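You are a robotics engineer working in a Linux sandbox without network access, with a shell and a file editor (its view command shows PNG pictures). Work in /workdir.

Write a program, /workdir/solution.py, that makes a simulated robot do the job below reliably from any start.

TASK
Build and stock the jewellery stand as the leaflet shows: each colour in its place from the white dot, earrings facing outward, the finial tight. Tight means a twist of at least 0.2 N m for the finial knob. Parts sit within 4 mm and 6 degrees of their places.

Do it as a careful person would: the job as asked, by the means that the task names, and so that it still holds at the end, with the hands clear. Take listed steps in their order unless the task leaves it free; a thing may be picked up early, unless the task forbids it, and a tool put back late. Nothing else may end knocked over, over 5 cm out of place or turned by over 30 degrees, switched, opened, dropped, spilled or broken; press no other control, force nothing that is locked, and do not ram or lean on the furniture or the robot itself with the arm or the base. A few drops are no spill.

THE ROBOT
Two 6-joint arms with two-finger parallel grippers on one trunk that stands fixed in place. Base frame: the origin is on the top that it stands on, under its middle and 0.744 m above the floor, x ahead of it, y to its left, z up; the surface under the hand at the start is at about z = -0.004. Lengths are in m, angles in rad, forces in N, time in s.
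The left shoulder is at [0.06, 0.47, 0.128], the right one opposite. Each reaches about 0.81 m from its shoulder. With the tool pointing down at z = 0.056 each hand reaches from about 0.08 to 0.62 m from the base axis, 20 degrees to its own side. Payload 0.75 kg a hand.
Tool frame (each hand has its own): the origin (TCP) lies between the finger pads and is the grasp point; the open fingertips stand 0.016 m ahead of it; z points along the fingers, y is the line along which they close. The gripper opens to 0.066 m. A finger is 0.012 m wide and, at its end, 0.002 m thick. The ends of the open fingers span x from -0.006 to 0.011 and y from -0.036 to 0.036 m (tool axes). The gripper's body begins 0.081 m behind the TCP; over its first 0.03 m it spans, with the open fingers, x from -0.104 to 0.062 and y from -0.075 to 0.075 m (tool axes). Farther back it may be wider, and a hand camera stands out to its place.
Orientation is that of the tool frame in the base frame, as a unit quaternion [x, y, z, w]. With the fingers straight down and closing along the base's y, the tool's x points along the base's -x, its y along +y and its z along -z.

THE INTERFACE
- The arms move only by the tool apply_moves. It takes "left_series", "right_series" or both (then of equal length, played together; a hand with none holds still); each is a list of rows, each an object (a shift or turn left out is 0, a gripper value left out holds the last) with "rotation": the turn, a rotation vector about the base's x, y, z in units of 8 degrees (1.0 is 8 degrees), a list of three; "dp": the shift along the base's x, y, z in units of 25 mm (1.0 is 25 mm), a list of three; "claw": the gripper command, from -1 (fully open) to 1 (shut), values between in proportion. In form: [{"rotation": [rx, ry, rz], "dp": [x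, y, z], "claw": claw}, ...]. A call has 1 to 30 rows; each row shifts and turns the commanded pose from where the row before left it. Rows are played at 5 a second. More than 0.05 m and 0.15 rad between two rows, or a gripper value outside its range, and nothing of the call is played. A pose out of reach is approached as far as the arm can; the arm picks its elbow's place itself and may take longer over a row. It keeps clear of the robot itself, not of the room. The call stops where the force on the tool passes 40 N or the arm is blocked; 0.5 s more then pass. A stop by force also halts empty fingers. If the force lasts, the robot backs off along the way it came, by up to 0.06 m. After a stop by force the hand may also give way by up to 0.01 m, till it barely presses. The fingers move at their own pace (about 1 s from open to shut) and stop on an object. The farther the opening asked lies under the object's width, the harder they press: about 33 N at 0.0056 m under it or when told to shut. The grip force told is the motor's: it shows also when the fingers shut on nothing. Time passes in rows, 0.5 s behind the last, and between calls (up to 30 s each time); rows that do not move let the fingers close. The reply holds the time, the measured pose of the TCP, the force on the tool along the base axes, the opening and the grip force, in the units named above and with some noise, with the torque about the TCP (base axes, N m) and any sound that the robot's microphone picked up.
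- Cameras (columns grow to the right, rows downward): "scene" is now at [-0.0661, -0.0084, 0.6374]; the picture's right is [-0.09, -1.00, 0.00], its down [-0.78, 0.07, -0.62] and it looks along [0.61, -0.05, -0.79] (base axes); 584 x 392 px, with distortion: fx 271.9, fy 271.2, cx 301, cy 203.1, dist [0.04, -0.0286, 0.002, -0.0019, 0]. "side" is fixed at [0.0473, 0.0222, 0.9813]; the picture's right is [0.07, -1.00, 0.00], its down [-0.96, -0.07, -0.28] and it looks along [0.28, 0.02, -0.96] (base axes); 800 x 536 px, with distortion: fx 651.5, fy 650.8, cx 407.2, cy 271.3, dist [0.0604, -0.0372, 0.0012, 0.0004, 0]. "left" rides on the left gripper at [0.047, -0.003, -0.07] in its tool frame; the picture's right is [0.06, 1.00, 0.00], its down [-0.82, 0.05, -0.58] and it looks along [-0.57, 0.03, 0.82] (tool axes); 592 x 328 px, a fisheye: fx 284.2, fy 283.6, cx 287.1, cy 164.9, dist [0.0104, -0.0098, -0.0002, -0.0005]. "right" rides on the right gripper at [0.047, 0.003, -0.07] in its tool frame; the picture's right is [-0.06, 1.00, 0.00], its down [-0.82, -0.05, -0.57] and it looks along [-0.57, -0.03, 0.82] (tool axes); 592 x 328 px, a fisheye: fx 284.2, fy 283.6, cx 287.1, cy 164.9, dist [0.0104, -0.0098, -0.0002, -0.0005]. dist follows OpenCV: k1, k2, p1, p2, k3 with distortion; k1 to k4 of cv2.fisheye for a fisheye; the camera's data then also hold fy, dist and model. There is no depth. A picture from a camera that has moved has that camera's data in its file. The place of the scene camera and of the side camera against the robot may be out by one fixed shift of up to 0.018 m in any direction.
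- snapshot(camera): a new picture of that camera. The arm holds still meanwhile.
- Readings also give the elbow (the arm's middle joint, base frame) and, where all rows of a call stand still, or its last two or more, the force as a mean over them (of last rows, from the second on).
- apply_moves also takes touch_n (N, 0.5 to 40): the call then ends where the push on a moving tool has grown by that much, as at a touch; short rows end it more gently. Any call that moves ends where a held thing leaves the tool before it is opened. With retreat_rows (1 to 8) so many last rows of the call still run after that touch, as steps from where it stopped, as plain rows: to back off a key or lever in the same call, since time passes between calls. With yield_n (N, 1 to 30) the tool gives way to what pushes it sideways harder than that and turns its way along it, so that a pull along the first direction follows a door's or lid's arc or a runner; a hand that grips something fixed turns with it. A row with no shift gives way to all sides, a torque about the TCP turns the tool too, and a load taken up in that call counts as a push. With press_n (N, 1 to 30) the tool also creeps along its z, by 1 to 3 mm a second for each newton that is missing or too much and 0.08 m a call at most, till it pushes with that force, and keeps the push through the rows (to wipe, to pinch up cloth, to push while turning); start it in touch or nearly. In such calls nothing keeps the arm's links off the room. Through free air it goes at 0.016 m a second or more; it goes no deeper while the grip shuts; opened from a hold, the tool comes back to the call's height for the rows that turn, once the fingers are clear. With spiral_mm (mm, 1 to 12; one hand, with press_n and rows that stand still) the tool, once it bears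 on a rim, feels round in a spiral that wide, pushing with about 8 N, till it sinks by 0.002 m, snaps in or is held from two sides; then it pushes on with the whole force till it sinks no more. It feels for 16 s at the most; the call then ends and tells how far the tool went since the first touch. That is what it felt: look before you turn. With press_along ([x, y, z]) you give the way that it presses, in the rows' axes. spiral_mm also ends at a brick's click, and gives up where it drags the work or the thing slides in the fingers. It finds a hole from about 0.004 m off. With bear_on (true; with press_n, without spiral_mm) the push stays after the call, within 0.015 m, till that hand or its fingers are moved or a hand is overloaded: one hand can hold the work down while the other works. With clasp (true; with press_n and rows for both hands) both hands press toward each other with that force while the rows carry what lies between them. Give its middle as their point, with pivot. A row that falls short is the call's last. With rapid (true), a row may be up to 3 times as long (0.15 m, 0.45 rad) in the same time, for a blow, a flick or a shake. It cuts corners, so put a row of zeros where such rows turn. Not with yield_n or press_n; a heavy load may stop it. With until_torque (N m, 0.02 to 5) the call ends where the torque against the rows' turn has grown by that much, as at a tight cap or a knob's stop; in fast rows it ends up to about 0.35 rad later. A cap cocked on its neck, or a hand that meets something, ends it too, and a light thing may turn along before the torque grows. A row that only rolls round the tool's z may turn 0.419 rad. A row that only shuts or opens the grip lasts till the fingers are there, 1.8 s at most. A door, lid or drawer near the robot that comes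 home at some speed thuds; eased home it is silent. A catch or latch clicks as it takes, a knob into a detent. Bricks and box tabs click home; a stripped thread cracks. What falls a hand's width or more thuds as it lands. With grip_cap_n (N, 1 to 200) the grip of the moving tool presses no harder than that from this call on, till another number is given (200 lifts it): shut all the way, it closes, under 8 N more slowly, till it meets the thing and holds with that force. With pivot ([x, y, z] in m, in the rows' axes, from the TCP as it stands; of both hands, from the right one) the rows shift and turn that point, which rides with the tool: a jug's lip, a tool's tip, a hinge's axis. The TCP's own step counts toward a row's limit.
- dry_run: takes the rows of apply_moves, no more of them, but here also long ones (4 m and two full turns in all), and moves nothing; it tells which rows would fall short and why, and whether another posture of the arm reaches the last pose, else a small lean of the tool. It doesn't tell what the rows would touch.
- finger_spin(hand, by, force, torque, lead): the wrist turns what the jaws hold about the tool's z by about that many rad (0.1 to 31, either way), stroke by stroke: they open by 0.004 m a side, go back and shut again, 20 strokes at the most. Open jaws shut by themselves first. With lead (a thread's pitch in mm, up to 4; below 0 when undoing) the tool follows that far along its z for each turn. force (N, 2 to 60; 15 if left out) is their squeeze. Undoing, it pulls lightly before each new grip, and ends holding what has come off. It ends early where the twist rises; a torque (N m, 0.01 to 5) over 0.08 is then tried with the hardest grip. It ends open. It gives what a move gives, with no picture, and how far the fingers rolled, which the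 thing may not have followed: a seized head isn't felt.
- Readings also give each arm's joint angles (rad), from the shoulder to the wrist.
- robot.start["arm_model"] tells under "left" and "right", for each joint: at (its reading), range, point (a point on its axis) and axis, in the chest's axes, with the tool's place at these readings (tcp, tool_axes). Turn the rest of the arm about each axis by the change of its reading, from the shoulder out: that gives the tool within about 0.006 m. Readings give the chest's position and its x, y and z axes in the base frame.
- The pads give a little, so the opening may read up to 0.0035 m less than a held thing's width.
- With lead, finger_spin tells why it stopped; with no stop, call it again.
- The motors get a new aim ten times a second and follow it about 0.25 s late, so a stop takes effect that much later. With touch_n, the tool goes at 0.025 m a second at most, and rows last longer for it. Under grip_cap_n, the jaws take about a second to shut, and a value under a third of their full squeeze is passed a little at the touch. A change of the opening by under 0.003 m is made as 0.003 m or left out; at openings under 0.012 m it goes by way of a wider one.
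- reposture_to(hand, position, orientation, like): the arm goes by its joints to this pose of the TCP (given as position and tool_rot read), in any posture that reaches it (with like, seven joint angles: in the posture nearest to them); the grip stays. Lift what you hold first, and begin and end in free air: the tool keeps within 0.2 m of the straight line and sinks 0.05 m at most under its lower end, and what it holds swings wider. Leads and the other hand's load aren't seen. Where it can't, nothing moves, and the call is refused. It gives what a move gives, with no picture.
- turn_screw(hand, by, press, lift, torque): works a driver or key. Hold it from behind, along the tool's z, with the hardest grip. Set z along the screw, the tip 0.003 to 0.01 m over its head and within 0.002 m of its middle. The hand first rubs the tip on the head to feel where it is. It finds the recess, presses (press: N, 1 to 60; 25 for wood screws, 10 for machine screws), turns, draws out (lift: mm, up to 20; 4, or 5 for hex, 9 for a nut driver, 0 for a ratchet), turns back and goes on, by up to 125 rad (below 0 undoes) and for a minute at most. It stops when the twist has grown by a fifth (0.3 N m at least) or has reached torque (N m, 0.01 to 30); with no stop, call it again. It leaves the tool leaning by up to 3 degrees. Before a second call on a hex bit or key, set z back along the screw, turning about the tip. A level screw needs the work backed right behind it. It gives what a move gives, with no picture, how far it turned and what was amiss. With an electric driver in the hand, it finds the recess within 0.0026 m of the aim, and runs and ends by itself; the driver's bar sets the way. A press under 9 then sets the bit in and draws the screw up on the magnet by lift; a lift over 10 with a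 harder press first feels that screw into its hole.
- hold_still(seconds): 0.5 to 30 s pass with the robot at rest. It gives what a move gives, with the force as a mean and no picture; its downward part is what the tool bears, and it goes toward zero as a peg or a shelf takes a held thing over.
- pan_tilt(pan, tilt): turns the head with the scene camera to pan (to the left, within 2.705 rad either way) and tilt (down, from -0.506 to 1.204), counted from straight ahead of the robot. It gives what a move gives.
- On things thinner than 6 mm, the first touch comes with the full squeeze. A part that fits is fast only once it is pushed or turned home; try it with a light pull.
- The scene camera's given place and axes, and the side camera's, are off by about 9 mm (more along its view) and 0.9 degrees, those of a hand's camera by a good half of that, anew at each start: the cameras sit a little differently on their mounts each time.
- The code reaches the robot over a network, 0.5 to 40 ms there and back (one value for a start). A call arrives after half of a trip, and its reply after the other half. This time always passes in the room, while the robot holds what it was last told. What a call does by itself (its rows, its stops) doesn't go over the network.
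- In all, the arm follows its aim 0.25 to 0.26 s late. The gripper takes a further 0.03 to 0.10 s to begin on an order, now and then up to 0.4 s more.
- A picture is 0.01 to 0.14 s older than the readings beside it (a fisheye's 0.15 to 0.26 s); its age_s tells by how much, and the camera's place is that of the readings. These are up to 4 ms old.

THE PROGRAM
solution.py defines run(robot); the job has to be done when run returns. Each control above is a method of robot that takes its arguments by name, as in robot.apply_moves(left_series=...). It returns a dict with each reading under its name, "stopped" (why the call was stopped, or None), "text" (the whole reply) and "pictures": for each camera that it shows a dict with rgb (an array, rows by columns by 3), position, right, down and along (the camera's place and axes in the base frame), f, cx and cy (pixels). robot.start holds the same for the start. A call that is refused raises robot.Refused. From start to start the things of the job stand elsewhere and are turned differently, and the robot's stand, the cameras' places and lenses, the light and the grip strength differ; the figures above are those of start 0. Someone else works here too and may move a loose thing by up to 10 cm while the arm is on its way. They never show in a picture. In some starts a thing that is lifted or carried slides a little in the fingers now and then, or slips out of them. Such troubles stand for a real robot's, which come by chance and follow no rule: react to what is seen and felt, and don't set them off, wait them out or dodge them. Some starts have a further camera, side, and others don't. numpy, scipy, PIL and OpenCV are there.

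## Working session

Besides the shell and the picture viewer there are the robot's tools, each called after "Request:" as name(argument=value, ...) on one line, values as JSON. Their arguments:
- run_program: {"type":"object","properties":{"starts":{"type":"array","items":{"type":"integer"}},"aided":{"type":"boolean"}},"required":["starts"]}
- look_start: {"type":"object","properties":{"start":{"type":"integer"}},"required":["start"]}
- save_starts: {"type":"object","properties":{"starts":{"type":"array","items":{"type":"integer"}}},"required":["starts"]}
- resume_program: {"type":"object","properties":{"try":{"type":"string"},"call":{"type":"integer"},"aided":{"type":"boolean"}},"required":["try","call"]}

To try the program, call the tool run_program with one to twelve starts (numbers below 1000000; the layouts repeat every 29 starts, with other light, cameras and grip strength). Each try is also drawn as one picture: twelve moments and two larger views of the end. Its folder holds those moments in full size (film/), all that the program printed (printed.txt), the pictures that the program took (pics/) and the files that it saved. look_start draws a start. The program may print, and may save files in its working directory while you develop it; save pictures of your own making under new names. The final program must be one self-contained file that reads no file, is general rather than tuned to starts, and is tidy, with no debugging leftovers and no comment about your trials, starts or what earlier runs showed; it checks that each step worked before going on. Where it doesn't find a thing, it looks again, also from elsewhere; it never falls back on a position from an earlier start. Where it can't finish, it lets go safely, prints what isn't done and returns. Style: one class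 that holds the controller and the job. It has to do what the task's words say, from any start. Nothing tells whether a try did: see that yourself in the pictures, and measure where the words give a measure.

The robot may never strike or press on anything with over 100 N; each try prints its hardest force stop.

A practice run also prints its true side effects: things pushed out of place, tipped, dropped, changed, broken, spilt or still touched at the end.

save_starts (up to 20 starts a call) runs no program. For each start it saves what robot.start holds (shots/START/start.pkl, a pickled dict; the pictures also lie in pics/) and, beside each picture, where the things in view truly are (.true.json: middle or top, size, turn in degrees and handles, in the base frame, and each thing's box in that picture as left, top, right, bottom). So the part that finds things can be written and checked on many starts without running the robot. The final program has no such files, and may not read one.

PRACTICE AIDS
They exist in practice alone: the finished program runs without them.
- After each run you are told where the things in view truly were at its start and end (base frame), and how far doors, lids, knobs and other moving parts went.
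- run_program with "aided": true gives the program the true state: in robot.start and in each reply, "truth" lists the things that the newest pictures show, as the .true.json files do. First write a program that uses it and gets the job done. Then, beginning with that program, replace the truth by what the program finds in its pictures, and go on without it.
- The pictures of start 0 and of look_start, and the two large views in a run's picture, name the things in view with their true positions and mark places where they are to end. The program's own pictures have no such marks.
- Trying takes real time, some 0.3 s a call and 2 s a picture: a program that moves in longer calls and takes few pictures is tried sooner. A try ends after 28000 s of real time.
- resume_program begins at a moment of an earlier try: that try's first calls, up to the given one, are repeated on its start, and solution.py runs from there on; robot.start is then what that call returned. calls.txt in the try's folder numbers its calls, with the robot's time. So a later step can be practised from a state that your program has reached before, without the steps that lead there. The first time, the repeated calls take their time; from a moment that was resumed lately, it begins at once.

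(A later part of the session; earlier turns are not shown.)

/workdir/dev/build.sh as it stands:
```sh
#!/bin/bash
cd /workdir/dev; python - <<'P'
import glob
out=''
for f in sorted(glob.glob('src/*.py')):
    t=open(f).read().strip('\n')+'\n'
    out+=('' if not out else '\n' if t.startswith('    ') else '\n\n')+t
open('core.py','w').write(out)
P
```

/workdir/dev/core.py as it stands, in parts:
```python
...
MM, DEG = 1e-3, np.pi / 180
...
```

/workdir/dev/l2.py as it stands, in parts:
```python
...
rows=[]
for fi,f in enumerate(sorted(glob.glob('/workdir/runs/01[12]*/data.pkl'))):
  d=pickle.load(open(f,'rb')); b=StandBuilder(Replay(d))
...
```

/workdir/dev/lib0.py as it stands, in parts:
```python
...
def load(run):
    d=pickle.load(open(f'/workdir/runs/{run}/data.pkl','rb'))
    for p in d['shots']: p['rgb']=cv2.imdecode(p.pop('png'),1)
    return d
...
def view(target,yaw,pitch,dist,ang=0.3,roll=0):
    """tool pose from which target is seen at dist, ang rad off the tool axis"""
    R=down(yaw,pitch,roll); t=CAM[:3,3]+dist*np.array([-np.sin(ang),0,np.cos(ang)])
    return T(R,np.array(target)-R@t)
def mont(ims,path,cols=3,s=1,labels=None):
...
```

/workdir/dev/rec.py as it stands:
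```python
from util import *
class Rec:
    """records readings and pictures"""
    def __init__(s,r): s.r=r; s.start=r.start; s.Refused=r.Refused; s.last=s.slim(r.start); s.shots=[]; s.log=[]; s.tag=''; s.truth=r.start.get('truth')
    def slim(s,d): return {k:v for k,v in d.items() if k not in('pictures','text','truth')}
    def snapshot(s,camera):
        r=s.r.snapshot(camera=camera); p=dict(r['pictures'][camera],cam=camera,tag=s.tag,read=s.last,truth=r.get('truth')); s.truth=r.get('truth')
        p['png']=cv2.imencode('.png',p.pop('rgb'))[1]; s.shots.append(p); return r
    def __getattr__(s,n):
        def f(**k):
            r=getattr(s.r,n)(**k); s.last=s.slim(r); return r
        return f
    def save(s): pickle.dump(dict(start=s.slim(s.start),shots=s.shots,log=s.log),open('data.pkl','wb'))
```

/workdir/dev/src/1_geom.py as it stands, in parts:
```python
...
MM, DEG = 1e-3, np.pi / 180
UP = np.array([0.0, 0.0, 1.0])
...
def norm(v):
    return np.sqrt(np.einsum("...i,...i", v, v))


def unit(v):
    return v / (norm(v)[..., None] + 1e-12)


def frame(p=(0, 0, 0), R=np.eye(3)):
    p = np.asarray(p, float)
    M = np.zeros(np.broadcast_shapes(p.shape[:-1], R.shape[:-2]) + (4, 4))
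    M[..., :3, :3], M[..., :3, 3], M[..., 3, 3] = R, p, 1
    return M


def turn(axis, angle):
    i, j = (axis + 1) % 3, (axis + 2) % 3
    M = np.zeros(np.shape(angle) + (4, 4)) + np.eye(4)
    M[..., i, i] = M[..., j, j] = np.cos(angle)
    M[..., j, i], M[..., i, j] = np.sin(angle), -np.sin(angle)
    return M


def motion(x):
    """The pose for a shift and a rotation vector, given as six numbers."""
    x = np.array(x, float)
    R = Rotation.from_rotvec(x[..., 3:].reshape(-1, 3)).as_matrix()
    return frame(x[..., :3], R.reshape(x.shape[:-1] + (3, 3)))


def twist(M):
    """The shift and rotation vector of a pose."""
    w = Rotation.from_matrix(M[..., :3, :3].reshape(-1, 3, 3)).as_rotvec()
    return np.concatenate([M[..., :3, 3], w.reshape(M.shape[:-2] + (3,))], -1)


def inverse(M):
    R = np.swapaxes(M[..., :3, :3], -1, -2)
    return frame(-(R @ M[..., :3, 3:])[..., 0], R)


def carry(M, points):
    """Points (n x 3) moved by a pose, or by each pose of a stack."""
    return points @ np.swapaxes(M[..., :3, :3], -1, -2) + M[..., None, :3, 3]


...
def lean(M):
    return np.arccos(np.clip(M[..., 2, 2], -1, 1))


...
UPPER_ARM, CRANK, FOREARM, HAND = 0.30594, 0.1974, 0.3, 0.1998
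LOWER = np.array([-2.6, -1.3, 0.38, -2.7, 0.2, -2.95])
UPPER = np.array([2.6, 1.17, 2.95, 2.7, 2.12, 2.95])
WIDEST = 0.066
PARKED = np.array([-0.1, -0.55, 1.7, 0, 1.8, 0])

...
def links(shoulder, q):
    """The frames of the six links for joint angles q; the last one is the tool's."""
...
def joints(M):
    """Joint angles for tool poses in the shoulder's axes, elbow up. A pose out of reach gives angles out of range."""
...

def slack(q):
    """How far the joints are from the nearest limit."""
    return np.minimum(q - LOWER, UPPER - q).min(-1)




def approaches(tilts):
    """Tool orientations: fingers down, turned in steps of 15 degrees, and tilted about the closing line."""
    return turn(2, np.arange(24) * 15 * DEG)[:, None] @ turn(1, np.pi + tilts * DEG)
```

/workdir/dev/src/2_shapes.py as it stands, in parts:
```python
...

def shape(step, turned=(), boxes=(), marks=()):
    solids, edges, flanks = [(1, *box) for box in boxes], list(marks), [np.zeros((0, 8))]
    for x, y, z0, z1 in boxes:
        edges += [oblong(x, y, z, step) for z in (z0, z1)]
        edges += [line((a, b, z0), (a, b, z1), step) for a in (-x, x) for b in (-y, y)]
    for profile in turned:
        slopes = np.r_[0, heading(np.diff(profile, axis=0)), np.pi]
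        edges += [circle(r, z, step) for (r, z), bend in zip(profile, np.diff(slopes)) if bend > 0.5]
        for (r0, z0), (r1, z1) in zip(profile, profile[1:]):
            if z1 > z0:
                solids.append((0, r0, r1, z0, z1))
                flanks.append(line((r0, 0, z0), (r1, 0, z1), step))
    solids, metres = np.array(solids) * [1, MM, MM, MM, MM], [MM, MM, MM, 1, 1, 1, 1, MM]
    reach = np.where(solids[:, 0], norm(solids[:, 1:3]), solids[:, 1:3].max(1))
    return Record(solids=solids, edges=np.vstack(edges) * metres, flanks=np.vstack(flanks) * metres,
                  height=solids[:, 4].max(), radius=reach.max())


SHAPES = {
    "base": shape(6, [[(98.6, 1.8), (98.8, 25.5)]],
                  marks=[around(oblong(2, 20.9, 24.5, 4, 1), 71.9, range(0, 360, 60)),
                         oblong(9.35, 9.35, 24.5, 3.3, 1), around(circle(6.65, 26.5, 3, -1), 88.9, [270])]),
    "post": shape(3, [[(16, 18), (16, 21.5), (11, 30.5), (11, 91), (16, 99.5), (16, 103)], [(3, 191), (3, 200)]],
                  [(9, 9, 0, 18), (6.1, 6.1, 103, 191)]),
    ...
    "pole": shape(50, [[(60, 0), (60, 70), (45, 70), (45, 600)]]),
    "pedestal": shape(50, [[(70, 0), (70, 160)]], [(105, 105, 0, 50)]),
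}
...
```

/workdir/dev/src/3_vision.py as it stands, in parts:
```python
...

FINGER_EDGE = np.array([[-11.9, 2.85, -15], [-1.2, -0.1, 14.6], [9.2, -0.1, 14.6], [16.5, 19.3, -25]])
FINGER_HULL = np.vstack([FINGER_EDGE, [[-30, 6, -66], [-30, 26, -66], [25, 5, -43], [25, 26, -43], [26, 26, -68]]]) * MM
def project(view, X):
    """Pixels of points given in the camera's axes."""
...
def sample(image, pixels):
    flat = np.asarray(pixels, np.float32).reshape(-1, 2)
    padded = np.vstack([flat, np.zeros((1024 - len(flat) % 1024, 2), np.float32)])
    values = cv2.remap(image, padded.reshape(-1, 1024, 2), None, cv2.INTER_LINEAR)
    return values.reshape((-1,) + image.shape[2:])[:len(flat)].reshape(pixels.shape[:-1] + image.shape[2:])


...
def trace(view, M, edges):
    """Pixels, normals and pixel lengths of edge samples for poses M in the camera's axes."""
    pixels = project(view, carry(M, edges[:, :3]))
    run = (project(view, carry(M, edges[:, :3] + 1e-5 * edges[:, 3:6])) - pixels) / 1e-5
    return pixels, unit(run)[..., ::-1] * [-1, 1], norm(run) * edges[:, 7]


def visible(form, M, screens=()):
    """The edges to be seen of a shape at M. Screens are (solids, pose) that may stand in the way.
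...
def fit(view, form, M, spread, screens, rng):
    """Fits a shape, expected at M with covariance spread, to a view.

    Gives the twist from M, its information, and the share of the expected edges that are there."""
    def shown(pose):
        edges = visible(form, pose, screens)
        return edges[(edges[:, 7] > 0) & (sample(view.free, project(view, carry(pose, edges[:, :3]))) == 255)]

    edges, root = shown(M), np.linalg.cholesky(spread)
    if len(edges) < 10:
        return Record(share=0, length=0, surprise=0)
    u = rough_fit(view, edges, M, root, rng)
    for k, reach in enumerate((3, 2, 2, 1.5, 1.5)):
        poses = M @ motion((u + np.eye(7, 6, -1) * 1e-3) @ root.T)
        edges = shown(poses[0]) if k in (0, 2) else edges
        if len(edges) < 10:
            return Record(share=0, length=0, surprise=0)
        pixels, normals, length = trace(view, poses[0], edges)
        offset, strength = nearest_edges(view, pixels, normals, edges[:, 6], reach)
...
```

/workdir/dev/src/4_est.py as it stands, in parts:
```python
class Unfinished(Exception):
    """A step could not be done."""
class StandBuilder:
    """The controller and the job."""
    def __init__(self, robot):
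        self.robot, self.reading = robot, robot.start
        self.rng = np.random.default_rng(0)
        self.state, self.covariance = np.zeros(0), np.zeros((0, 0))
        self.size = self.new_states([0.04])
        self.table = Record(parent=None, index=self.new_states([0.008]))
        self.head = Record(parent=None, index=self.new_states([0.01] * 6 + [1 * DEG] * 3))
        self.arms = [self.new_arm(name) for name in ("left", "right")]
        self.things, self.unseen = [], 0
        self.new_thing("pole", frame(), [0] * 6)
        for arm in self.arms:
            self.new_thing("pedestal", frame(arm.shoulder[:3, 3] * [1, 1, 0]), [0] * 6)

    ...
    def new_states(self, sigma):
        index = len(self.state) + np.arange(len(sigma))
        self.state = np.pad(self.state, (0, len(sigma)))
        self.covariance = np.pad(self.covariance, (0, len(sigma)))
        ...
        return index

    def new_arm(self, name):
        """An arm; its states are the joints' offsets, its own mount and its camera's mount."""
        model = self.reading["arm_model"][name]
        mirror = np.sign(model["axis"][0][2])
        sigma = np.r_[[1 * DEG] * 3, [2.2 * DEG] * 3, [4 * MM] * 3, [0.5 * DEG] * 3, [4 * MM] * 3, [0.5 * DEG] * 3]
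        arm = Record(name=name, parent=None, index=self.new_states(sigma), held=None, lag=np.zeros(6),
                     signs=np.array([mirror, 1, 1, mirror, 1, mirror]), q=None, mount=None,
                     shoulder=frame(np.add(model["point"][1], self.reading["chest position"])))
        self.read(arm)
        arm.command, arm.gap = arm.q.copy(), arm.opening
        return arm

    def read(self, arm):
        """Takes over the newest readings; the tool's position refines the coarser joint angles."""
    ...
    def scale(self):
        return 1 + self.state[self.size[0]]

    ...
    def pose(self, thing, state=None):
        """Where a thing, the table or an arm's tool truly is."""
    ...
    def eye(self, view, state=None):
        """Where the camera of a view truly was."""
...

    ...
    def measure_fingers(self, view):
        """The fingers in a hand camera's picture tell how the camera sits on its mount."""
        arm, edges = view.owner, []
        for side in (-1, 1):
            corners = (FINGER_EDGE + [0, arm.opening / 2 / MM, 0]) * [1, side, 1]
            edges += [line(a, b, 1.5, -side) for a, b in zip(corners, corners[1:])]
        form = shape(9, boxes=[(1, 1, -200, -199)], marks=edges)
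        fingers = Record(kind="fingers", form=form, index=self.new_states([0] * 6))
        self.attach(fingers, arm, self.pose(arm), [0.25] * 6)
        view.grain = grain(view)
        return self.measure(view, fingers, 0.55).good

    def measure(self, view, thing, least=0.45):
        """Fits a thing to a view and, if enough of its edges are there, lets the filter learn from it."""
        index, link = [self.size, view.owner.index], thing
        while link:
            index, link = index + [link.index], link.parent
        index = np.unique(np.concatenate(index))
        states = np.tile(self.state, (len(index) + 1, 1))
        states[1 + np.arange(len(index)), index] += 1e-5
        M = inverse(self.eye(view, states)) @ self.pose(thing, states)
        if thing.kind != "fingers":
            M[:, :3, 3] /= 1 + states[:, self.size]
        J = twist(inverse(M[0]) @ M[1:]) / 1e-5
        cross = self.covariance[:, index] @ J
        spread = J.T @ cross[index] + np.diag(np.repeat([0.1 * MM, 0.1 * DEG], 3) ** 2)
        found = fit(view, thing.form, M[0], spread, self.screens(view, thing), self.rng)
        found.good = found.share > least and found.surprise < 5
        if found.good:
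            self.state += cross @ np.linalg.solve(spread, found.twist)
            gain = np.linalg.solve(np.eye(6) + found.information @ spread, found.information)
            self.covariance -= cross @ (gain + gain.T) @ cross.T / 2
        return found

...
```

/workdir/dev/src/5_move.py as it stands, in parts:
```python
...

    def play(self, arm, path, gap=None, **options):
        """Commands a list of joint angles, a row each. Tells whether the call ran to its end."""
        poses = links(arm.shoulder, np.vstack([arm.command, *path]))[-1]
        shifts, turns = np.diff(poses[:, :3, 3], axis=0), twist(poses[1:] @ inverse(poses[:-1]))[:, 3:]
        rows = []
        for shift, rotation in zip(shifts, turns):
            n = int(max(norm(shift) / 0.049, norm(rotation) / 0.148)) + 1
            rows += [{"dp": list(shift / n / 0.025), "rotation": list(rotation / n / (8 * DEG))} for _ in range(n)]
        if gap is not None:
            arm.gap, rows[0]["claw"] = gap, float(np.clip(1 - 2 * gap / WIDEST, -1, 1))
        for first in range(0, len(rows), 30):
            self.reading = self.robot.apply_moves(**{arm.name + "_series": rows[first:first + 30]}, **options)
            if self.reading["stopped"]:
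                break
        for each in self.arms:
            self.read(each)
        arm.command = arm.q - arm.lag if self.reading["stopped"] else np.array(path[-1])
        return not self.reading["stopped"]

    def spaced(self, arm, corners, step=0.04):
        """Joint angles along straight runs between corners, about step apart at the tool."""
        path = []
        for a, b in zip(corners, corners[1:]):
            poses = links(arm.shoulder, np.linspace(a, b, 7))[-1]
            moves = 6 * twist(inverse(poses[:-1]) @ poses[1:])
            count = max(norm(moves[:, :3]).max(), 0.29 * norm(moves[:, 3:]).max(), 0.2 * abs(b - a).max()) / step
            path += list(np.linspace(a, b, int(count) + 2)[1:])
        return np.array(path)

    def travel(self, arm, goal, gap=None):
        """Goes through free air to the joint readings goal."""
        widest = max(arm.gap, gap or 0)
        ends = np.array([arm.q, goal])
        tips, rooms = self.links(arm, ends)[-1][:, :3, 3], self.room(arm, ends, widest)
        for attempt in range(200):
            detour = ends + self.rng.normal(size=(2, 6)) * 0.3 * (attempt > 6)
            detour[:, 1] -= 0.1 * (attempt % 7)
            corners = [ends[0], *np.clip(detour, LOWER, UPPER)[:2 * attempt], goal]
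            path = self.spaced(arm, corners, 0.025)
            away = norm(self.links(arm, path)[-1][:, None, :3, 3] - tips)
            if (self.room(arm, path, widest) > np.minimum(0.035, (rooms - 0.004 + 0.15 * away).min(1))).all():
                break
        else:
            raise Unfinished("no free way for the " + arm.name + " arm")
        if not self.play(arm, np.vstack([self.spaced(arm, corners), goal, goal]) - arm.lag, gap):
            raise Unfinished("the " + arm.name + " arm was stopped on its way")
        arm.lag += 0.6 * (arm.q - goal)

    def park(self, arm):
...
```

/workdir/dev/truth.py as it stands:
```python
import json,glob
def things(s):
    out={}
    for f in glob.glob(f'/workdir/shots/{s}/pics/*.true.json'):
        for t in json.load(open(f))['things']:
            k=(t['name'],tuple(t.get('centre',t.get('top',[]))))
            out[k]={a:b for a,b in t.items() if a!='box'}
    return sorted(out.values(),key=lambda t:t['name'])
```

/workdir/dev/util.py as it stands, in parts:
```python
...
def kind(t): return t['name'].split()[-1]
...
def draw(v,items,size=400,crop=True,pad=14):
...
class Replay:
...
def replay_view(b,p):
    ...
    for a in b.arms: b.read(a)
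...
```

```bash
cd /workdir/dev; python - <<'E'
import re
t=open('src/1_geom.py').read()
t=t.replace('''def slack(q):
    """How far the joints are from the nearest limit."""
    return np.minimum(q - LOWER, UPPER - q).min(-1)




''','''def slack(q):
    """How far the joints are from the nearest limit."""
    return np.minimum(q - LOWER, UPPER - q).min(-1)


def droop(q):
    """How far the joints give way under the arm's weight."""
    frames = links(np.eye(4), q[..., None, :] + np.eye(7, 6, -1) * 1e-4)
    energy = sum(weight * M[..., 2, 3] for weight, M in zip(WEIGHTS, frames))
    return GIVE * (energy[..., :1] - energy[..., 1:]) / 1e-4


''')
t=t.replace('''LOWER = np.array([-2.6, -1.3, 0.38,''','''LOWER = np.array([-2.6, -1.3, 0.5,''')
t=t.replace('''WIDEST = 0.066
''','''WEIGHTS = (0, 0, 8, 8.3, 0, 3.2)
GIVE = np.array([0, 3.4, 1.7, 12, 8, 0]) * 1e-3
FRICTION_LAG = np.array([2.5, 15.5, 7.5, 2, 3.5, 3]) * 1e-3
WIDEST = 0.066
''')
open('src/1_geom.py','w').write(t)
t=open('src/4_est.py').read()
t=t.replace("arm.command, arm.gap = arm.q.copy(), arm.opening","arm.command, arm.gap = arm.q - droop(arm.q), arm.opening")
open('src/4_est.py','w').write(t)
t=open('src/5_move.py').read()
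a=t.index('    def play'); b=t.index('    def spaced')
t=t[:a]+'''    def play(self, arm, commands, gap=None, **options):
        """Commands a list of joint angles, a row each. Tells whether the call ran to its end."""
        poses = links(arm.shoulder, np.vstack([arm.command, *commands]))[-1]
        shifts, turns = np.diff(poses[:, :3, 3], axis=0), twist(poses[1:] @ inverse(poses[:-1]))[:, 3:]
        rows = []
        for shift, rotation in zip(shifts.round(8), turns.round(8)):
            n = int(max(norm(shift) / 0.049, norm(rotation) / 0.148)) + 1
            rows += [{"dp": list(shift / n / 0.025), "rotation": list(rotation / n / (8 * DEG))} for _ in range(n)]
        if gap is not None:
            arm.gap, rows[0]["claw"] = gap, float(np.clip(1 - 2 * gap / WIDEST, -1, 1))
        for first in range(0, len(rows), 30):
            self.take(self.robot.apply_moves(**{arm.name + "_series": rows[first:first + 30]}, **options))
            if self.reading["stopped"] or "out of reach" in self.reading["text"]:
                arm.command, arm.lag, arm.unsure = arm.q.copy(), np.zeros(6), 1
                return False
        arm.command = np.array(commands[-1])
        return True

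    def take(self, reading):
        self.reading = reading
        for arm in self.arms:
            self.read(arm)

    def follow(self, arm, path, gap=None, free=True, **options):
        """Moves through a list of joint readings, allowing for the joints' droop and friction."""
        commands, last = [], arm.q
        for q in path:
            arm.lag, last = np.clip(arm.lag + (q - last) / self.flip, -1, 1), q
            commands.append(q - droop(q) + arm.lag * FRICTION_LAG * self.ff)
        arrived = self.play(arm, commands + commands[-1:], gap, **options)
        if arrived and free:
            arm.command += arm.unsure * (arm.q - path[-1])
            arm.unsure = max(self.gain, arm.unsure * 0.7)
        return arrived

    def straight(self, arm, start, goal, step):
        """Joint readings along a straight way of the tool between two poses."""
        move = twist(inverse(start) @ goal)
        count = int(max(norm(move[:3]), 0.15 * norm(move[3:])) / step) + 1
        return self.joints(arm, start @ motion(np.outer(np.arange(1, count + 1) / count, move)))

    def slide(self, arm, goal, step=0.01, **options):
        """Moves the tool straight to a pose."""
        path = self.straight(arm, self.pose(arm), goal, step)
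        if slack(path).min() < -0.1:
            raise Unfinished("the " + arm.name + " arm cannot reach")
        return self.follow(arm, path, **options)

'''+t[b:]
t=t.replace('''        if not self.play(arm, np.vstack([self.spaced(arm, corners), goal, goal]) - arm.lag, gap):
            raise Unfinished("the " + arm.name + " arm was stopped on its way")
        arm.lag += 0.6 * (arm.q - goal)
''','''        if not self.follow(arm, self.spaced(arm, corners), gap):
            raise Unfinished("the " + arm.name + " arm was stopped on its way")
''')
open('src/5_move.py','w').write(t)
t=open('src/4_est.py').read()
t=t.replace("held=None, lag=np.zeros(6),","held=None, lag=np.zeros(6), unsure=1,")
open('src/4_est.py','w').write(t)
E
./build.sh; cat > /workdir/solution.py <<'E'
import os; os.environ['OPENBLAS_NUM_THREADS']='1'
import sys; sys.path.insert(0,'/workdir/dev')
from rec import *
def run(robot):
    b=StandBuilder(robot); b.flip=.0005; b.ff=1; b.gain=.4; rng=np.random.default_rng(1)
    for a in b.arms: b.follow(a,b.spaced(a,[a.q,a.q-[0,.25,0,0,0,0],PARKED*a.signs]))
    a=b.arms[0]; out={}
    for name,(b.flip,b.ff,b.gain,opt) in dict(A=(.0005,1,.4,{}),B=(.002,1,.4,{}),C=(.002,.6,.6,{}),D=(1,0,1,{}),E=(.002,1,.4,dict(touch_n=20))).items():
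        L=[]
        for i in range(5):
            G=frame([.25+.1*rng.random(),.12+.05*rng.random(),.14])@turn(2,rng.normal())@turn(1,np.pi+rng.normal()*.2)
            b.travel(a,b.joints(a,frame(UP*.04)@G)); E=[]
            for k in range(8):
                q0=a.q; c0=a.command.copy(); b.slide(a,G,**opt); E.append(np.r_[(b.pose(a)-G)[:3,3],a.q-b.joints(a,G),a.lag,a.command-c0])
            L.append(E)
        out[name]=L=np.array(L); print(name,np.sqrt((L[:,:,:2]**2).mean((0,2)))*1e3,np.sqrt((L[:,:,2]**2).mean(0))*1e3)
    # tiny rows
    for size in (0,.001,.01,.1):
        P=[]
        for k in range(8):
            r=robot.apply_moves(left_series=[dict(dp=[0,0,size/25*(-1)**k])]); P.append(r['left_position'])
        print(size,np.std(P,0)*1e3)
    pickle.dump(out,open('o.pkl','wb'))
E
```

```text
(no output)
```

Request:
run_program(starts=[0], aided=true)

```text
start 0: the program ran to its end; ended at 304 s after 259 calls; force stops 0; side effects: none; picture: runs/013_start0/film.png
truly, at the start (base frame, m): jewellery stand base middle [0.338, 0.083, 0.009], turned -90.0 degrees; stand post middle [0.233, -0.242, 0.094], turned -75.0 degrees; ring tier middle [0.404, 0.314, 0.026], turned -77.0 degrees; header sign middle [0.481, 0.101, 0.009], turned -103.0 degrees; ring cone middle [0.363, -0.048, 0.021], turned 22.0 degrees; resin ring middle [0.485, -0.017, 0.001], turned -90.0 degrees; ring cone middle [0.206, -0.01, 0.021], turned -127.0 degrees; resin ring middle [0.191, -0.118, 0.001], turned 15.0 degrees; ring cone middle [0.526, -0.158, 0.021], turned 12.0 degrees; resin ring middle [0.443, -0.282, 0.001], turned -88.0 degrees; ring cone middle [0.445, -0.323, 0.021], turned -83.0 degrees; resin ring middle [0.303, -0.28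, 0.001], turned 171.0 degrees; drop earring card middle [0.255, 0.302, 0.03], turned -101.0 degrees; drop earring card middle [0.195, 0.242, 0.03], turned -101.0 degrees; drop earring card middle [0.223, 0.38, 0.03], turned -101.0 degrees; drop earring card middle [0.241, 0.233, 0.03], turned -101.0 degrees
truly, at the end (base frame, m): jewellery stand base middle [0.338, 0.083, 0.009], turned -90.0 degrees; stand post middle [0.233, -0.242, 0.094], turned -75.0 degrees; ring tier middle [0.404, 0.314, 0.026], turned -77.0 degrees; header sign middle [0.481, 0.101, 0.009], turned -103.0 degrees; ring cone middle [0.363, -0.048, 0.021], turned 22.0 degrees; resin ring middle [0.485, -0.017, 0.001], turned -90.0 degrees; ring cone middle [0.206, -0.01, 0.021], turned -127.0 degrees; resin ring middle [0.191, -0.118, 0.001], turned 15.0 degrees; ring cone middle [0.526, -0.158, 0.021], turned 12.0 degrees; resin ring middle [0.443, -0.282, 0.001], turned -88.0 degrees; ring cone middle [0.445, -0.323, 0.021], turned -83.0 degrees; resin ring middle [0.303, -0.28, 0.001], turned 171.0 degrees; drop earring card middle [0.255, 0.302, 0.03], turned -101.0 degrees; drop earring card middle [0.195, 0.242, 0.03], turned -101.0 degrees; drop earring card middle [0.223, 0.38, 0.03], turned -101.0 degrees; drop earring card middle [0.241, 0.233, 0.03], turned -101.0 degrees
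A [0.91 0.39 0.79 0.77 0.79 0.38 0.64 0.43] [1.26 0.68 0.96 0.68 0.79 0.86 0.91 0.54]
B [0.58 0.45 0.32 0.39 0.44 0.35 0.51 0.36] [0.54 0.81 0.52 0.37 0.75 0.71 1.02 0.36]
C [0.78 0.32 0.41 0.42 0.41 0.55 0.83 0.57] [3.31 1.15 0.4  0.39 1.09 0.33 0.96 0.89]
D [1.34 0.91 0.76 0.81 0.73 0.6  0.34 0.58] [4.44 0.64 2.   2.   1.31 1.05 1.31 1.35]
E [1.03 0.24 0.62 0.76 0.64 0.49 0.87 0.74] [0.85 1.13 0.64 1.62 1.24 0.89 0.85 1.37]
0 [0. 0. 0.]
0.001 [0. 0. 0.]
0.01 [0. 0. 0.]
0.1 [0.19 0.04 0.13]
```

```bash
cd /workdir/dev; sed -i 's/(q - last) \/ self.flip/(q - last) \/ 0.002/; s/ \* self.ff)/)/; s/max(self.gain, /max(0.4, /' src/5_move.py; ./build.sh
cat > /tmp/a.py <<'E'
import sys; sys.path.insert(0,'/workdir/dev')
from util import *
ims=[]
for s in (3,19,27):
  d=pickle.load(open(f'/workdir/runs/012_start{s}/data.pkl','rb'))
  P=[p for p in d['shots'] if p['cam']=='left' and p['tag']=='survey']
  for p in P[-2:]: ims.append(cv2.imdecode(p['png'],1)[::-1,::-1])
cv2.imwrite('/tmp/v/a.png',np.vstack([np.hstack(ims[i:i+2]) for i in (0,2,4)])[...,::-1])
E
python /tmp/a.py; ls /tmp/v | head -80
```

```text
a.png
b.png
c.png
```

View /tmp/v/a.png

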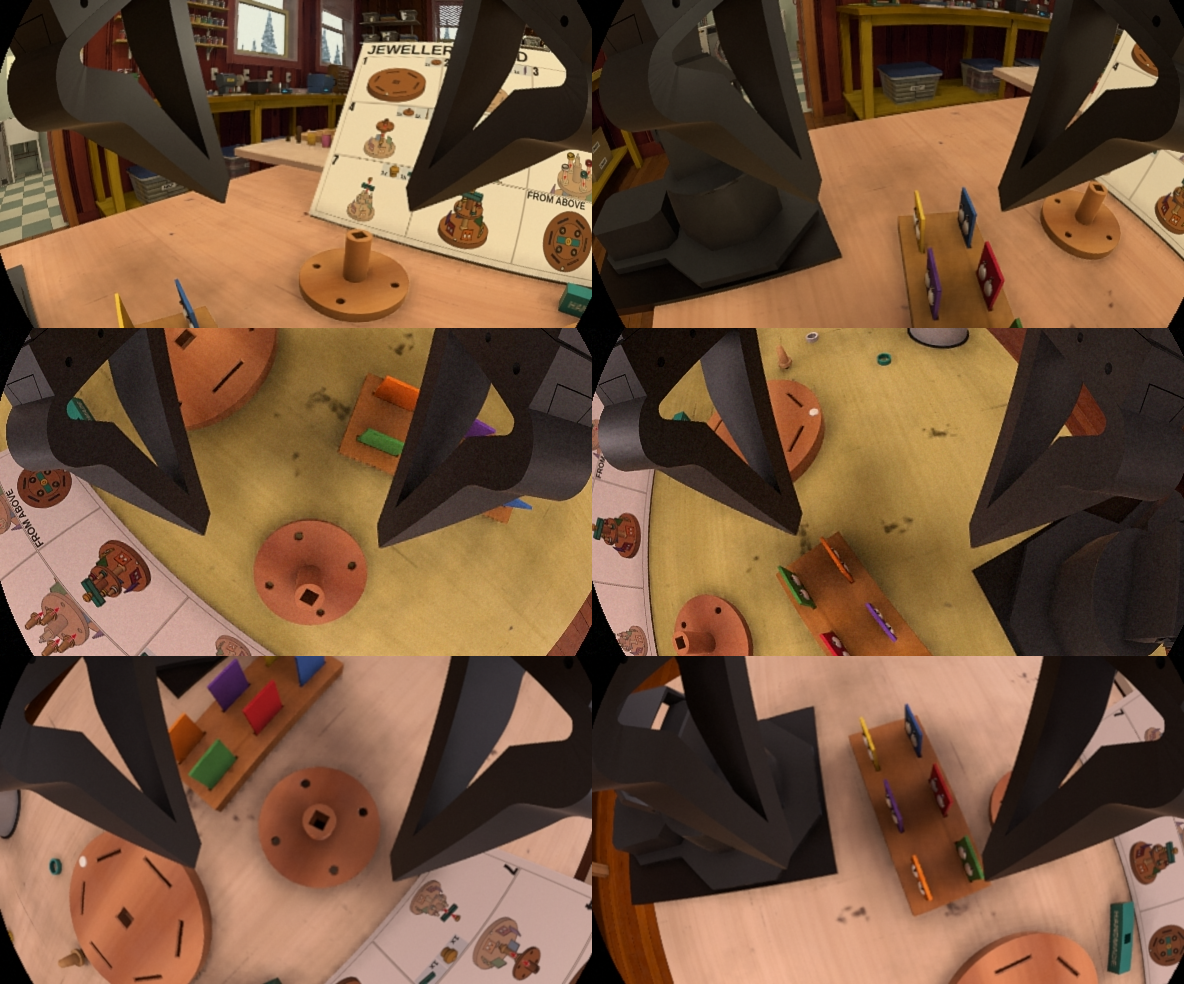

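```bash
cd /workdir/dev; cat > /tmp/a.py <<'E'
import sys; sys.path.insert(0,'/workdir/dev')
from util import *
from truth import things
for s in (5,34,9,38):
  print(s,[(kind(t),t['centre'],t['size'][0],t.get('tilt')) for t in things(s) if kind(t) in('base','cone')])
for s in range(29):
  T=things(s); f=lambda k:' '.join('%.2f,%.2f%s'%(*t['centre'][:2],'L' if t.get('tilt',0)>30 else '') for t in T if kind(t)==k)
  print(s,'|'.join(f(k) for k in('base','post','tier','sign','cone','ring')))
E
python /tmp/a.py; grep -n "def rays" -A14 lib0.py; grep -n "def mont" -A12 lib0.py
```

```text
5 [('base', [0.284, 0.121, 0.01], 0.196, 0), ('cone', [0.223, -0.107, 0.022], 0.025, 0), ('cone', [0.21, -0.242, 0.022], 0.025, 0), ('cone', [0.294, -0.058, 0.007], 0.025, 102), ('cone', [0.254, -0.204, 0.022], 0.025, 0)]
34 [('base', [0.284, 0.121, 0.01], 0.196, 0), ('cone', [0.223, -0.107, 0.022], 0.025, 0), ('cone', [0.21, -0.242, 0.022], 0.025, 0), ('cone', [0.294, -0.058, 0.007], 0.025, 102), ('cone', [0.254, -0.204, 0.022], 0.025, 0)]
9 [('base', [0.177, -0.002, 0.009], 0.182, 0), ('cone', [0.21, -0.201, 0.02], 0.023, 0), ('cone', [0.313, -0.302, 0.006], 0.023, 102), ('cone', [0.453, -0.283, 0.02], 0.023, 0), ('cone', [0.205, -0.153, 0.02], 0.023, 0)]
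38 [('base', [0.177, -0.002, 0.009], 0.182, 0), ('cone', [0.21, -0.201, 0.02], 0.023, 0), ('cone', [0.313, -0.302, 0.006], 0.023, 102), ('cone', [0.453, -0.283, 0.02], 0.023, 0), ('cone', [0.205, -0.153, 0.02], 0.023, 0)]
0 0.34,0.08|0.23,-0.24|0.40,0.31|0.48,0.10|0.36,-0.05 0.21,-0.01 0.53,-0.16 0.45,-0.32|0.48,-0.02 0.19,-0.12 0.44,-0.28 0.30,-0.28
1 0.28,0.04|0.35,-0.24|0.45,0.32|0.55,-0.26|0.42,-0.32 0.28,-0.15 0.40,-0.11 0.48,0.06|0.56,-0.36 0.32,-0.29 0.24,-0.33 0.34,-0.12
2 0.27,-0.03|0.36,0.16|0.38,0.27|0.13,-0.21|0.45,-0.25 0.39,-0.33 0.22,-0.26 0.22,-0.30|0.14,-0.33 0.51,-0.26 0.24,-0.43 0.24,-0.37
3 0.33,0.00|0.23,-0.18|0.44,0.27|0.47,-0.01|0.20,-0.08 0.53,-0.20 0.29,-0.17 0.31,-0.34|0.14,-0.11 0.58,-0.28 0.39,-0.40 0.22,-0.13
4 0.23,-0.05|0.38,-0.02|0.39,0.14|0.47,0.28|0.49,-0.09 0.44,-0.18 0.51,-0.30 0.31,-0.24|0.37,-0.46 0.29,-0.19 0.26,-0.42 0.23,-0.37
5 0.28,0.12|0.32,-0.24|0.42,0.39|0.55,-0.04|0.22,-0.11 0.21,-0.24 0.29,-0.06L 0.25,-0.20|0.28,-0.29 0.09,-0.19 0.17,-0.12 0.45,-0.27
6 0.25,-0.05|0.45,-0.14|0.40,0.12|0.46,-0.07|0.25,-0.27 0.22,-0.31 0.18,-0.21 0.50,-0.37|0.25,-0.44 0.35,-0.21 0.39,-0.12 0.10,-0.20
7 0.29,0.06|0.53,-0.35|0.41,0.27|0.47,0.05|0.26,-0.13 0.43,-0.06 0.20,-0.12 0.49,-0.29|0.31,-0.09 0.53,-0.10 0.23,-0.23 0.63,-0.19
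8 0.19,0.13|0.41,0.09|0.43,0.37|0.35,0.15|0.31,-0.13 0.19,-0.11 0.28,-0.28 0.43,-0.19|0.35,-0.29 0.27,-0.08 0.45,0.04 0.49,0.14
9 0.18,-0.00|0.46,-0.20|0.41,0.29|0.45,0.10|0.21,-0.20 0.31,-0.30L 0.45,-0.28 0.20,-0.15|0.18,-0.25 0.24,-0.31 0.42,-0.29 0.27,-0.17
10 0.35,0.11|0.34,-0.17|0.46,0.36|0.51,0.05|0.25,-0.04 0.31,-0.27 0.33,-0.32 0.41,0.02L|0.60,-0.09 0.51,-0.24 0.31,-0.12 0.31,-0.02
11 0.30,0.08|0.49,-0.27|0.39,0.43|0.46,0.15|0.24,-0.08 0.30,-0.12 0.24,-0.28 0.18,-0.30|0.29,-0.26 0.11,0.02 0.47,-0.27 0.31,-0.07
12 0.25,0.07|0.34,-0.25|0.43,0.32|0.47,0.13|0.51,-0.28 0.32,-0.05 0.55,-0.16 0.24,-0.09|0.34,-0.07 0.28,-0.17 0.57,-0.20 0.41,0.02
13 0.32,0.02|0.54,-0.30|0.41,0.31|0.46,0.02|0.43,-0.38 0.24,-0.13 0.37,-0.37 0.45,-0.11|0.15,-0.30 0.31,-0.31 0.38,-0.11 0.63,-0.32
14 0.20,-0.03|0.35,-0.33|0.42,0.36|0.51,-0.20|0.42,0.10 0.27,-0.22 0.38,0.10 0.38,-0.02|0.39,-0.41 0.36,0.05 0.44,-0.32 0.60,-0.21
15 0.19,0.01|0.43,0.09|0.48,0.27|0.57,-0.24|0.35,0.09 0.19,-0.33 0.24,-0.24 0.32,-0.37|0.30,-0.19 0.18,0.15 0.52,-0.38 0.21,-0.29
16 0.22,-0.05|0.58,-0.35|0.47,0.19|0.53,-0.22|0.23,-0.23 0.51,-0.07 0.51,-0.31L 0.25,-0.28|0.34,-0.41 0.46,0.08 0.33,-0.35 0.44,-0.02
17 0.23,0.05|0.36,0.08|0.37,0.28|0.36,-0.07|0.47,-0.24 0.17,-0.23 0.42,-0.30 0.16,-0.11|0.42,-0.26 0.09,-0.15 0.45,-0.05 0.22,-0.13
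18 0.37,0.05|0.55,-0.22|0.46,0.26|0.50,0.09|0.22,-0.21 0.42,-0.35 0.31,-0.27 0.42,-0.31|0.36,-0.33 0.15,-0.16 0.33,-0.42 0.22,0.10
19 0.33,0.10|0.17,-0.29|0.46,0.33|0.47,0.02|0.35,-0.04 0.26,-0.03 0.30,-0.28L 0.33,-0.29|0.21,-0.08 0.12,0.04 0.07,-0.08 0.49,-0.27
20 0.26,0.08|0.20,-0.23|0.39,0.32|0.42,0.15|0.24,-0.09 0.18,-0.14 0.38,-0.26 0.52,-0.11L|0.11,0.03 0.09,0.12 0.19,-0.05 0.47,-0.05
21 0.27,0.01|0.30,-0.18|0.42,0.23|0.42,0.12|0.49,-0.34 0.33,-0.28 0.38,-0.12 0.36,-0.22|0.45,0.04 0.41,-0.41 0.13,-0.30 0.54,-0.21
22 0.34,0.07|0.39,-0.28|0.43,0.29|0.49,0.10|0.50,-0.17 0.29,-0.20 0.57,-0.06 0.32,-0.27|0.19,-0.07 0.64,-0.12 0.27,-0.14 0.28,-0.08
23 0.27,0.06|0.06,-0.17|0.40,0.33|0.44,0.11|0.42,-0.31 0.30,-0.18L 0.16,-0.11 0.21,-0.28|0.32,-0.27 0.23,-0.18 0.13,-0.25 0.29,-0.20
24 0.33,-0.07|0.45,-0.27|0.39,0.13|0.48,-0.16|0.49,-0.34L 0.30,-0.28 0.30,-0.20 0.38,-0.44|0.18,-0.18 0.27,-0.48 0.22,-0.26 0.24,-0.43
25 0.30,-0.01|0.02,-0.25|0.43,0.23|0.44,0.02|0.21,-0.22 0.34,-0.44 0.16,-0.25 0.17,-0.09|0.21,-0.32 0.47,-0.35 0.29,-0.14 0.27,-0.19
26 0.24,0.04|0.21,-0.25|0.47,0.29|0.41,0.14|0.27,-0.11 0.35,-0.37 0.48,-0.28 0.33,-0.17|0.23,-0.16 0.59,-0.14 0.49,-0.10 0.29,-0.28
27 0.33,0.16|0.64,-0.02|0.40,0.38|0.48,0.19|0.31,0.03 0.51,-0.01 0.44,-0.24 0.11,-0.19L|0.30,-0.21 0.19,0.07 0.31,-0.14 0.17,-0.17
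28 0.18,0.04|0.51,-0.13|0.39,0.32|0.52,-0.02|0.31,-0.25 0.38,-0.00 0.34,0.15L 0.42,-0.35L|0.24,-0.31 0.36,0.11 0.18,-0.18 0.32,-0.11
25:def rays(p,uv):
26-    uv=np.asarray(uv,float); d=p['dist']
27-    x=(uv[...,0]-p['cx'])/p['f']; y=(uv[...,1]-p['cy'])/p['fy']
28-    if p['model']=='fisheye':
29-        r=np.hypot(x,y)+1e-12; t=r.copy()
30-        for _ in range(8):
31-            t2=t*t; t=r/(1+t2*(d[0]+t2*(d[1]+t2*(d[2]+t2*d[3]))))
32-        return np.stack([x/r*np.sin(t),y/r*np.sin(t),np.cos(t)],-1)
33-    a,b=x.copy(),y.copy()
34-    for _ in range(10):
35-        r2=a*a+b*b; k=1+r2*(d[0]+r2*(d[1]+r2*d[4]))
36-        a,b=(x-2*d[2]*a*b-d[3]*(r2+2*a*a))/k,(y-d[2]*(r2+2*b*b)-2*d[3]*a*b)/k
37-    v=np.stack([a,b,np.ones_like(a)],-1); return v/np.linalg.norm(v,axis=-1,keepdims=True)
38-class Kin:
39-    def __init__(s,start,h):
98:def mont(ims,path,cols=3,s=1,labels=None):
99-    ims=[cv2.resize(i,None,fx=s,fy=s,interpolation=cv2.INTER_CUBIC if s>1 else cv2.INTER_AREA) for i in ims]
100-    h=max(i.shape[0] for i in ims); w=max(i.shape[1] for i in ims); rows=(len(ims)+cols-1)//cols
101-    out=np.zeros((rows*h,cols*w,3),np.uint8)
102-    for k,im in enumerate(ims):
103-        if im.ndim==2: im=np.dstack([im]*3)
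104-        im=im.copy(); cv2.putText(im,str(labels[k] if labels else k),(3,14),0,0.5,(0,255,0),1)
105-        out[(k//cols)*h:(k//cols)*h+im.shape[0],(k%cols)*w:(k%cols)*w+im.shape[1]]=im
106-    cv2.imwrite(path,out[...,::-1])
107-HAND=np.array([[.002,s*y,z,r] for s in(-1,1) for y,z,r in((.035,.008,.01),(.04,-.01,.014),(.045,-.03,.02),(.05,-.06,.028),(.05,-.1,.032))]+[[0,0,-.11,.04],[-.08,0,-.11,.035],[.047,0,-.075,.018],[0,0,-.16,.045],[0,0,-.2,.05]])
108-def spheres(k,q):
109-    A,_,P,_=k.fk(q,True)
110-    S=np.c_[ap(A,HAND[:,:3]),HAND[:,3]]
```

```bash
cd /workdir/dev; python - <<'E'
t=open('src/2_shapes.py').read()
t=t.replace("def shape(step, turned=(), boxes=(), marks=()):","def shape(step, folds, turned=(), boxes=(), marks=()):\n    \"\"\"A shape that looks the same in so many turns about its z; 24 stands for a round one.\"\"\"")
t=t.replace("height=solids[:, 4].max(), radius=reach.max())","folds=folds, height=solids[:, 4].max(), radius=reach.max())")
for k,s,f in (("base",6,1),("post",3,4),("tier",4,4),("cone",2,24),("ring",2,24),("sign",3,2),("card",2,1),("finial",2,24),("rack",5,2),("block",5,2),("leaflet",10,1),("pole",50,24),("pedestal",50,4)):
    t=t.replace(f'"{k}": shape({s}, ',f'"{k}": shape({s}, {f}, ')
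open('src/2_shapes.py','w').write(t)
t=open('src/4_est.py').read()
t=t.replace("shape(9, boxes","shape(9, 1, boxes").replace("self.size = self.new_states([0.04])","self.size = self.new_states([0.035])\n        self.state[self.size] = 0.97").replace("return 1 + self.state[self.size[0]]","return self.state[self.size[0]]").replace("/= 1 + states[:, self.size]","/= states[:, self.size]")
open('src/4_est.py','w').write(t)
E
cat >> src/3_vision.py <<'E'


def sweep(view, form, table, rest, count, rng):
    """Searches a whole view for a shape that rests on the table; table is its pose in the camera's axes.

    Gives the fits at the likeliest places, best first, with their poses on the table."""
    eye = inverse(table)[:3, 3]
    reach = norm(carry(rest, form.edges[:, :3])[:, :2]).max()
    blur = np.clip(0.06 * reach * view.focal[0] / eye[2], 0.7, 5)
    step, tile = 1.8 * blur * eye[2] / view.focal[0], 0.3 * eye[2]
    period = 2 * np.pi / (form.folds if lean(rest) < 0.1 else 1)
    offsets = np.mgrid[-tile / 2:tile / 2:step, -tile / 2:tile / 2:step, 0:1].reshape(3, -1).T
    tiles = np.mgrid[WORK_X[0]:WORK_X[1] + tile:tile, -WORK_Y:WORK_Y + tile:tile, 0:1].reshape(3, -1).T
    blurred, spots = cv2.GaussianBlur(view.grain, (0, 0), blur), [np.zeros((0, 5))]
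    for centre in tiles[unit(carry(table, tiles))[:, 2] > 0.45]:
        places = centre + offsets
        places = places[(sample(view.free, project(view, carry(table, places))) > 0) & (abs(places[:, 1]) < WORK_Y)
                        & (places[:, 0] > WORK_X[0]) & (places[:, 0] < WORK_X[1])]
        yaws, scores = np.linspace(0, period, int(0.7 * period * reach / step) + 1, endpoint=False), []
        for M in table @ frame(centre) @ turn(2, yaws) @ rest if len(places) else ():
            edges = visible(form, M)
            edges = edges[edges[:, 7] > 0]
            edges = edges[::1 + len(edges) // 60]
            pixels, normals, length = trace(view, M, edges)
            flow = (project(view, carry(M, edges[:, :3]) + 1e-4 * table[:3, :3].T[:, None]) - pixels) / 1e-4
            wanted = np.c_[normals[:, 0] ** 2 - normals[:, 1] ** 2, 2 * normals.prod(1)] * length[:, None]
            seen = sample(blurred, pixels + np.tensordot(places - centre, flow, 1))
            scores.append(np.tensordot(seen, wanted) / length.sum())
        if scores:
            spots.append(np.c_[places, yaws[np.argmax(scores, 0)], np.max(scores, 0)])
    spots, fits = np.vstack(spots), []
    while len(spots) and len(fits) < count:
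        spot = spots[spots[:, 4].argmax()]
        spots = spots[norm(spots[:, :3] - spot[:3]) > min(reach, 0.025)]
        pose = frame(spot[:3]) @ turn(2, spot[3]) @ rest
        shifts = np.vstack([step * np.eye(2, 3), 0.02 * (eye - spot[:3]) * (not view.fisheye)]) @ pose[:3, :3]
        spread = np.diag([0.5 * MM] * 3 + [0.7 * DEG] * 3) ** 2
        spread[:3, :3] += shifts.T @ shifts
        spread[3:, 3:] += np.outer(rest[2, :3], rest[2, :3]) * (1.5 * step / reach) ** 2
        found = fit(view, form, table @ pose, spread, (), rng)
        found.pose, found.score = pose @ motion(found.twist), spot[4]
        fits.append(found)
    return sorted(fits, key=lambda f: -f.share)
E
sed -i 's/return Record(share=0, length=0, surprise=0)/return Record(share=0, length=0, surprise=0, twist=np.zeros(6))/' src/3_vision.py
sed -i 's/^FINGER_EDGE = /WORK_X, WORK_Y = (-0.05, 0.74), 0.56\nFINGER_EDGE = /' src/3_vision.py
./build.sh
cat > d1.py <<'E'
from util import *
from truth import things
import glob,time,sys
def loadrun(f):
    d=pickle.load(open(f,'rb'))
    for p in d['shots']: p['rgb']=cv2.imdecode(p['png'],1)
    return d
RESTS=dict(leaflet=turn(0,-30*DEG))
if __name__=='__main__':
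  ims=[]
  for f in sorted(glob.glob('/workdir/runs/01[12]*/data.pkl'))[:12]:
    n=int(f.split('start')[1].split('/')[0]); d=loadrun(f); b=StandBuilder(Replay(d)); v=replay_view(b,d['shots'][0])
    T=inverse(b.eye(v))@frame(UP*-.005); T[:3,3]/=b.scale; items=[]; tr={kind(t):t for t in things(n)}; out=''
    for k in ('leaflet','base','rack','tier','block','sign','post'):
        t0=time.time(); F=sweep(v,SHAPES[k],T,RESTS.get(k,np.eye(4)),6,b.rng)
        e=[norm(x.pose[:2,3]*b.scale-tr[k]['centre'][:2])<.05 if k in tr else 0 for x in F]
        out+=' %s '%k[:2]+','.join('%d/%d%s'%(x.share*100,x.score*100,'*'*int(g)) for x,g in zip(F[:3],e))+' (%.1fs)'%(time.time()-t0)
        M=T@F[0].pose; items.append((M,visible(SHAPES[k],M)))
    print(n,out); ims.append(draw(v,items,584,crop=False))
  mont(ims,'/tmp/v/a.png',3)
E
OPENBLAS_NUM_THREADS=1 python d1.py
```

```text
0  le 33/28,32/29,31/26 (1.0s) ba 80/29*,77/48*,76/26* (0.9s) ra 92/50,92/36,70/38 (0.5s) ti 84/50*,81/32*,47/42 (0.4s) bl 90/55,90/32,59/32 (0.5s) si 91/63*,54/47,53/41* (0.7s) po 61/50*,58/41*,50/32 (0.6s)
10  le 43/31,43/29,43/29 (1.2s) ba 82/23*,78/42*,62/28* (0.9s) ra 87/36,69/32,56/30 (0.5s) ti 86/49*,85/27*,50/33 (0.4s) bl 84/41,83/28,65/38 (0.5s) si 92/57*,60/40*,59/35 (0.7s) po 72/59*,55/35*,49/32 (0.7s)
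13  le 78/25,46/25,41/24 (1.0s) ba 71/47*,71/29*,56/28* (0.9s) ra 72/40,72/32,65/41 (0.5s) ti 59/49*,43/40,42/36 (0.4s) bl 90/56,55/34,53/33 (0.5s) si 77/60*,62/54,55/43 (0.7s) po 68/56*,49/41*,49/44* (0.6s)
16  le 36/26,36/25,35/25 (0.9s) ba 78/31*,76/47*,65/25* (0.9s) ra 79/40,65/33,65/28 (0.5s) ti 78/51*,74/25*,49/41 (0.4s) bl 86/33,86/47,86/29 (0.5s) si 92/64*,71/49,61/41 (0.7s) po 59/46*,55/50*,46/37* (0.5s)
19  le 41/26,38/25,33/25 (1.0s) ba 76/25*,76/23*,75/32* (1.0s) ra 83/36,83/31,62/35 (0.5s) ti 73/31*,65/44*,41/35 (0.4s) bl 83/47,62/38,58/28 (0.5s) si 89/60*,62/38*,48/47 (0.7s) po 62/44*,44/32,44/36 (0.7s)
20  le 34/24,32/27,30/24 (1.0s) ba 81/28*,81/25*,79/50* (1.0s) ra 76/31,76/41,70/38 (0.5s) ti 83/46*,43/41,42/41 (0.4s) bl 88/47,58/38,53/38 (0.5s) si 85/62*,58/37,45/43 (0.7s) po 66/50*,49/38,47/36 (0.6s)
23  le 47/27,46/30,45/28 (1.1s) ba 78/21*,76/26*,76/42* (0.9s) ra 68/30,68/36,66/39 (0.5s) ti 81/47*,67/27*,48/42 (0.4s) bl 91/46,91/31,67/32 (0.5s) si 93/60*,55/40,54/44 (0.7s) po 51/44*,42/31,39/31 (0.7s)
24  le 33/27,31/26,30/26 (0.9s) ba 73/43*,28/25,26/26* (0.9s) ra 74/41,73/28,65/36 (0.5s) ti 62/45*,59/32*,53/47 (0.4s) bl 86/44,61/31,59/40 (0.5s) si 88/60*,53/42,49/46 (0.7s) po 53/45*,46/36*,44/35* (0.5s)
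27  le 37/28,36/28,35/28 (1.1s) ba 81/48*,75/34*,61/29* (0.9s) ra 80/40,79/29,71/38 (0.5s) ti 83/45*,70/25*,45/38 (0.4s) bl 91/48,65/41,63/37 (0.5s) si 86/59*,55/40,48/41 (0.7s) po 72/44*,54/35*,39/34 (0.6s)
28  le 39/25,36/27,36/25 (1.0s) ba 74/41*,57/24*,27/21 (0.9s) ra 82/31,82/38,82/29 (0.5s) ti 64/47*,64/31*,62/31* (0.4s) bl 85/44,56/37,53/29 (0.5s) si 84/57*,60/36,58/35 (0.7s) po 56/37*,55/45*,46/35 (0.5s)
3  le 47/29,47/28,43/27 (1.1s) ba 78/24*,76/43*,64/27* (0.9s) ra 75/33,75/40,63/33 (0.4s) ti 65/41*,43/37,39/32 (0.4s) bl 85/40,60/36,58/28 (0.5s) si 84/60*,58/40,57/41 (0.7s) po 53/39*,44/35,43/35 (0.6s)
5  le 49/27,36/26,33/26 (1.0s) ba 79/26*,75/39*,66/25* (0.9s) ra 74/33,73/30,64/43 (0.5s) ti 55/42*,51/40,48/39* (0.3s) bl 87/46,87/30,58/41 (0.5s) si 80/56*,59/46,57/41* (0.7s) po 69/53*,49/35,40/34 (0.5s)
```

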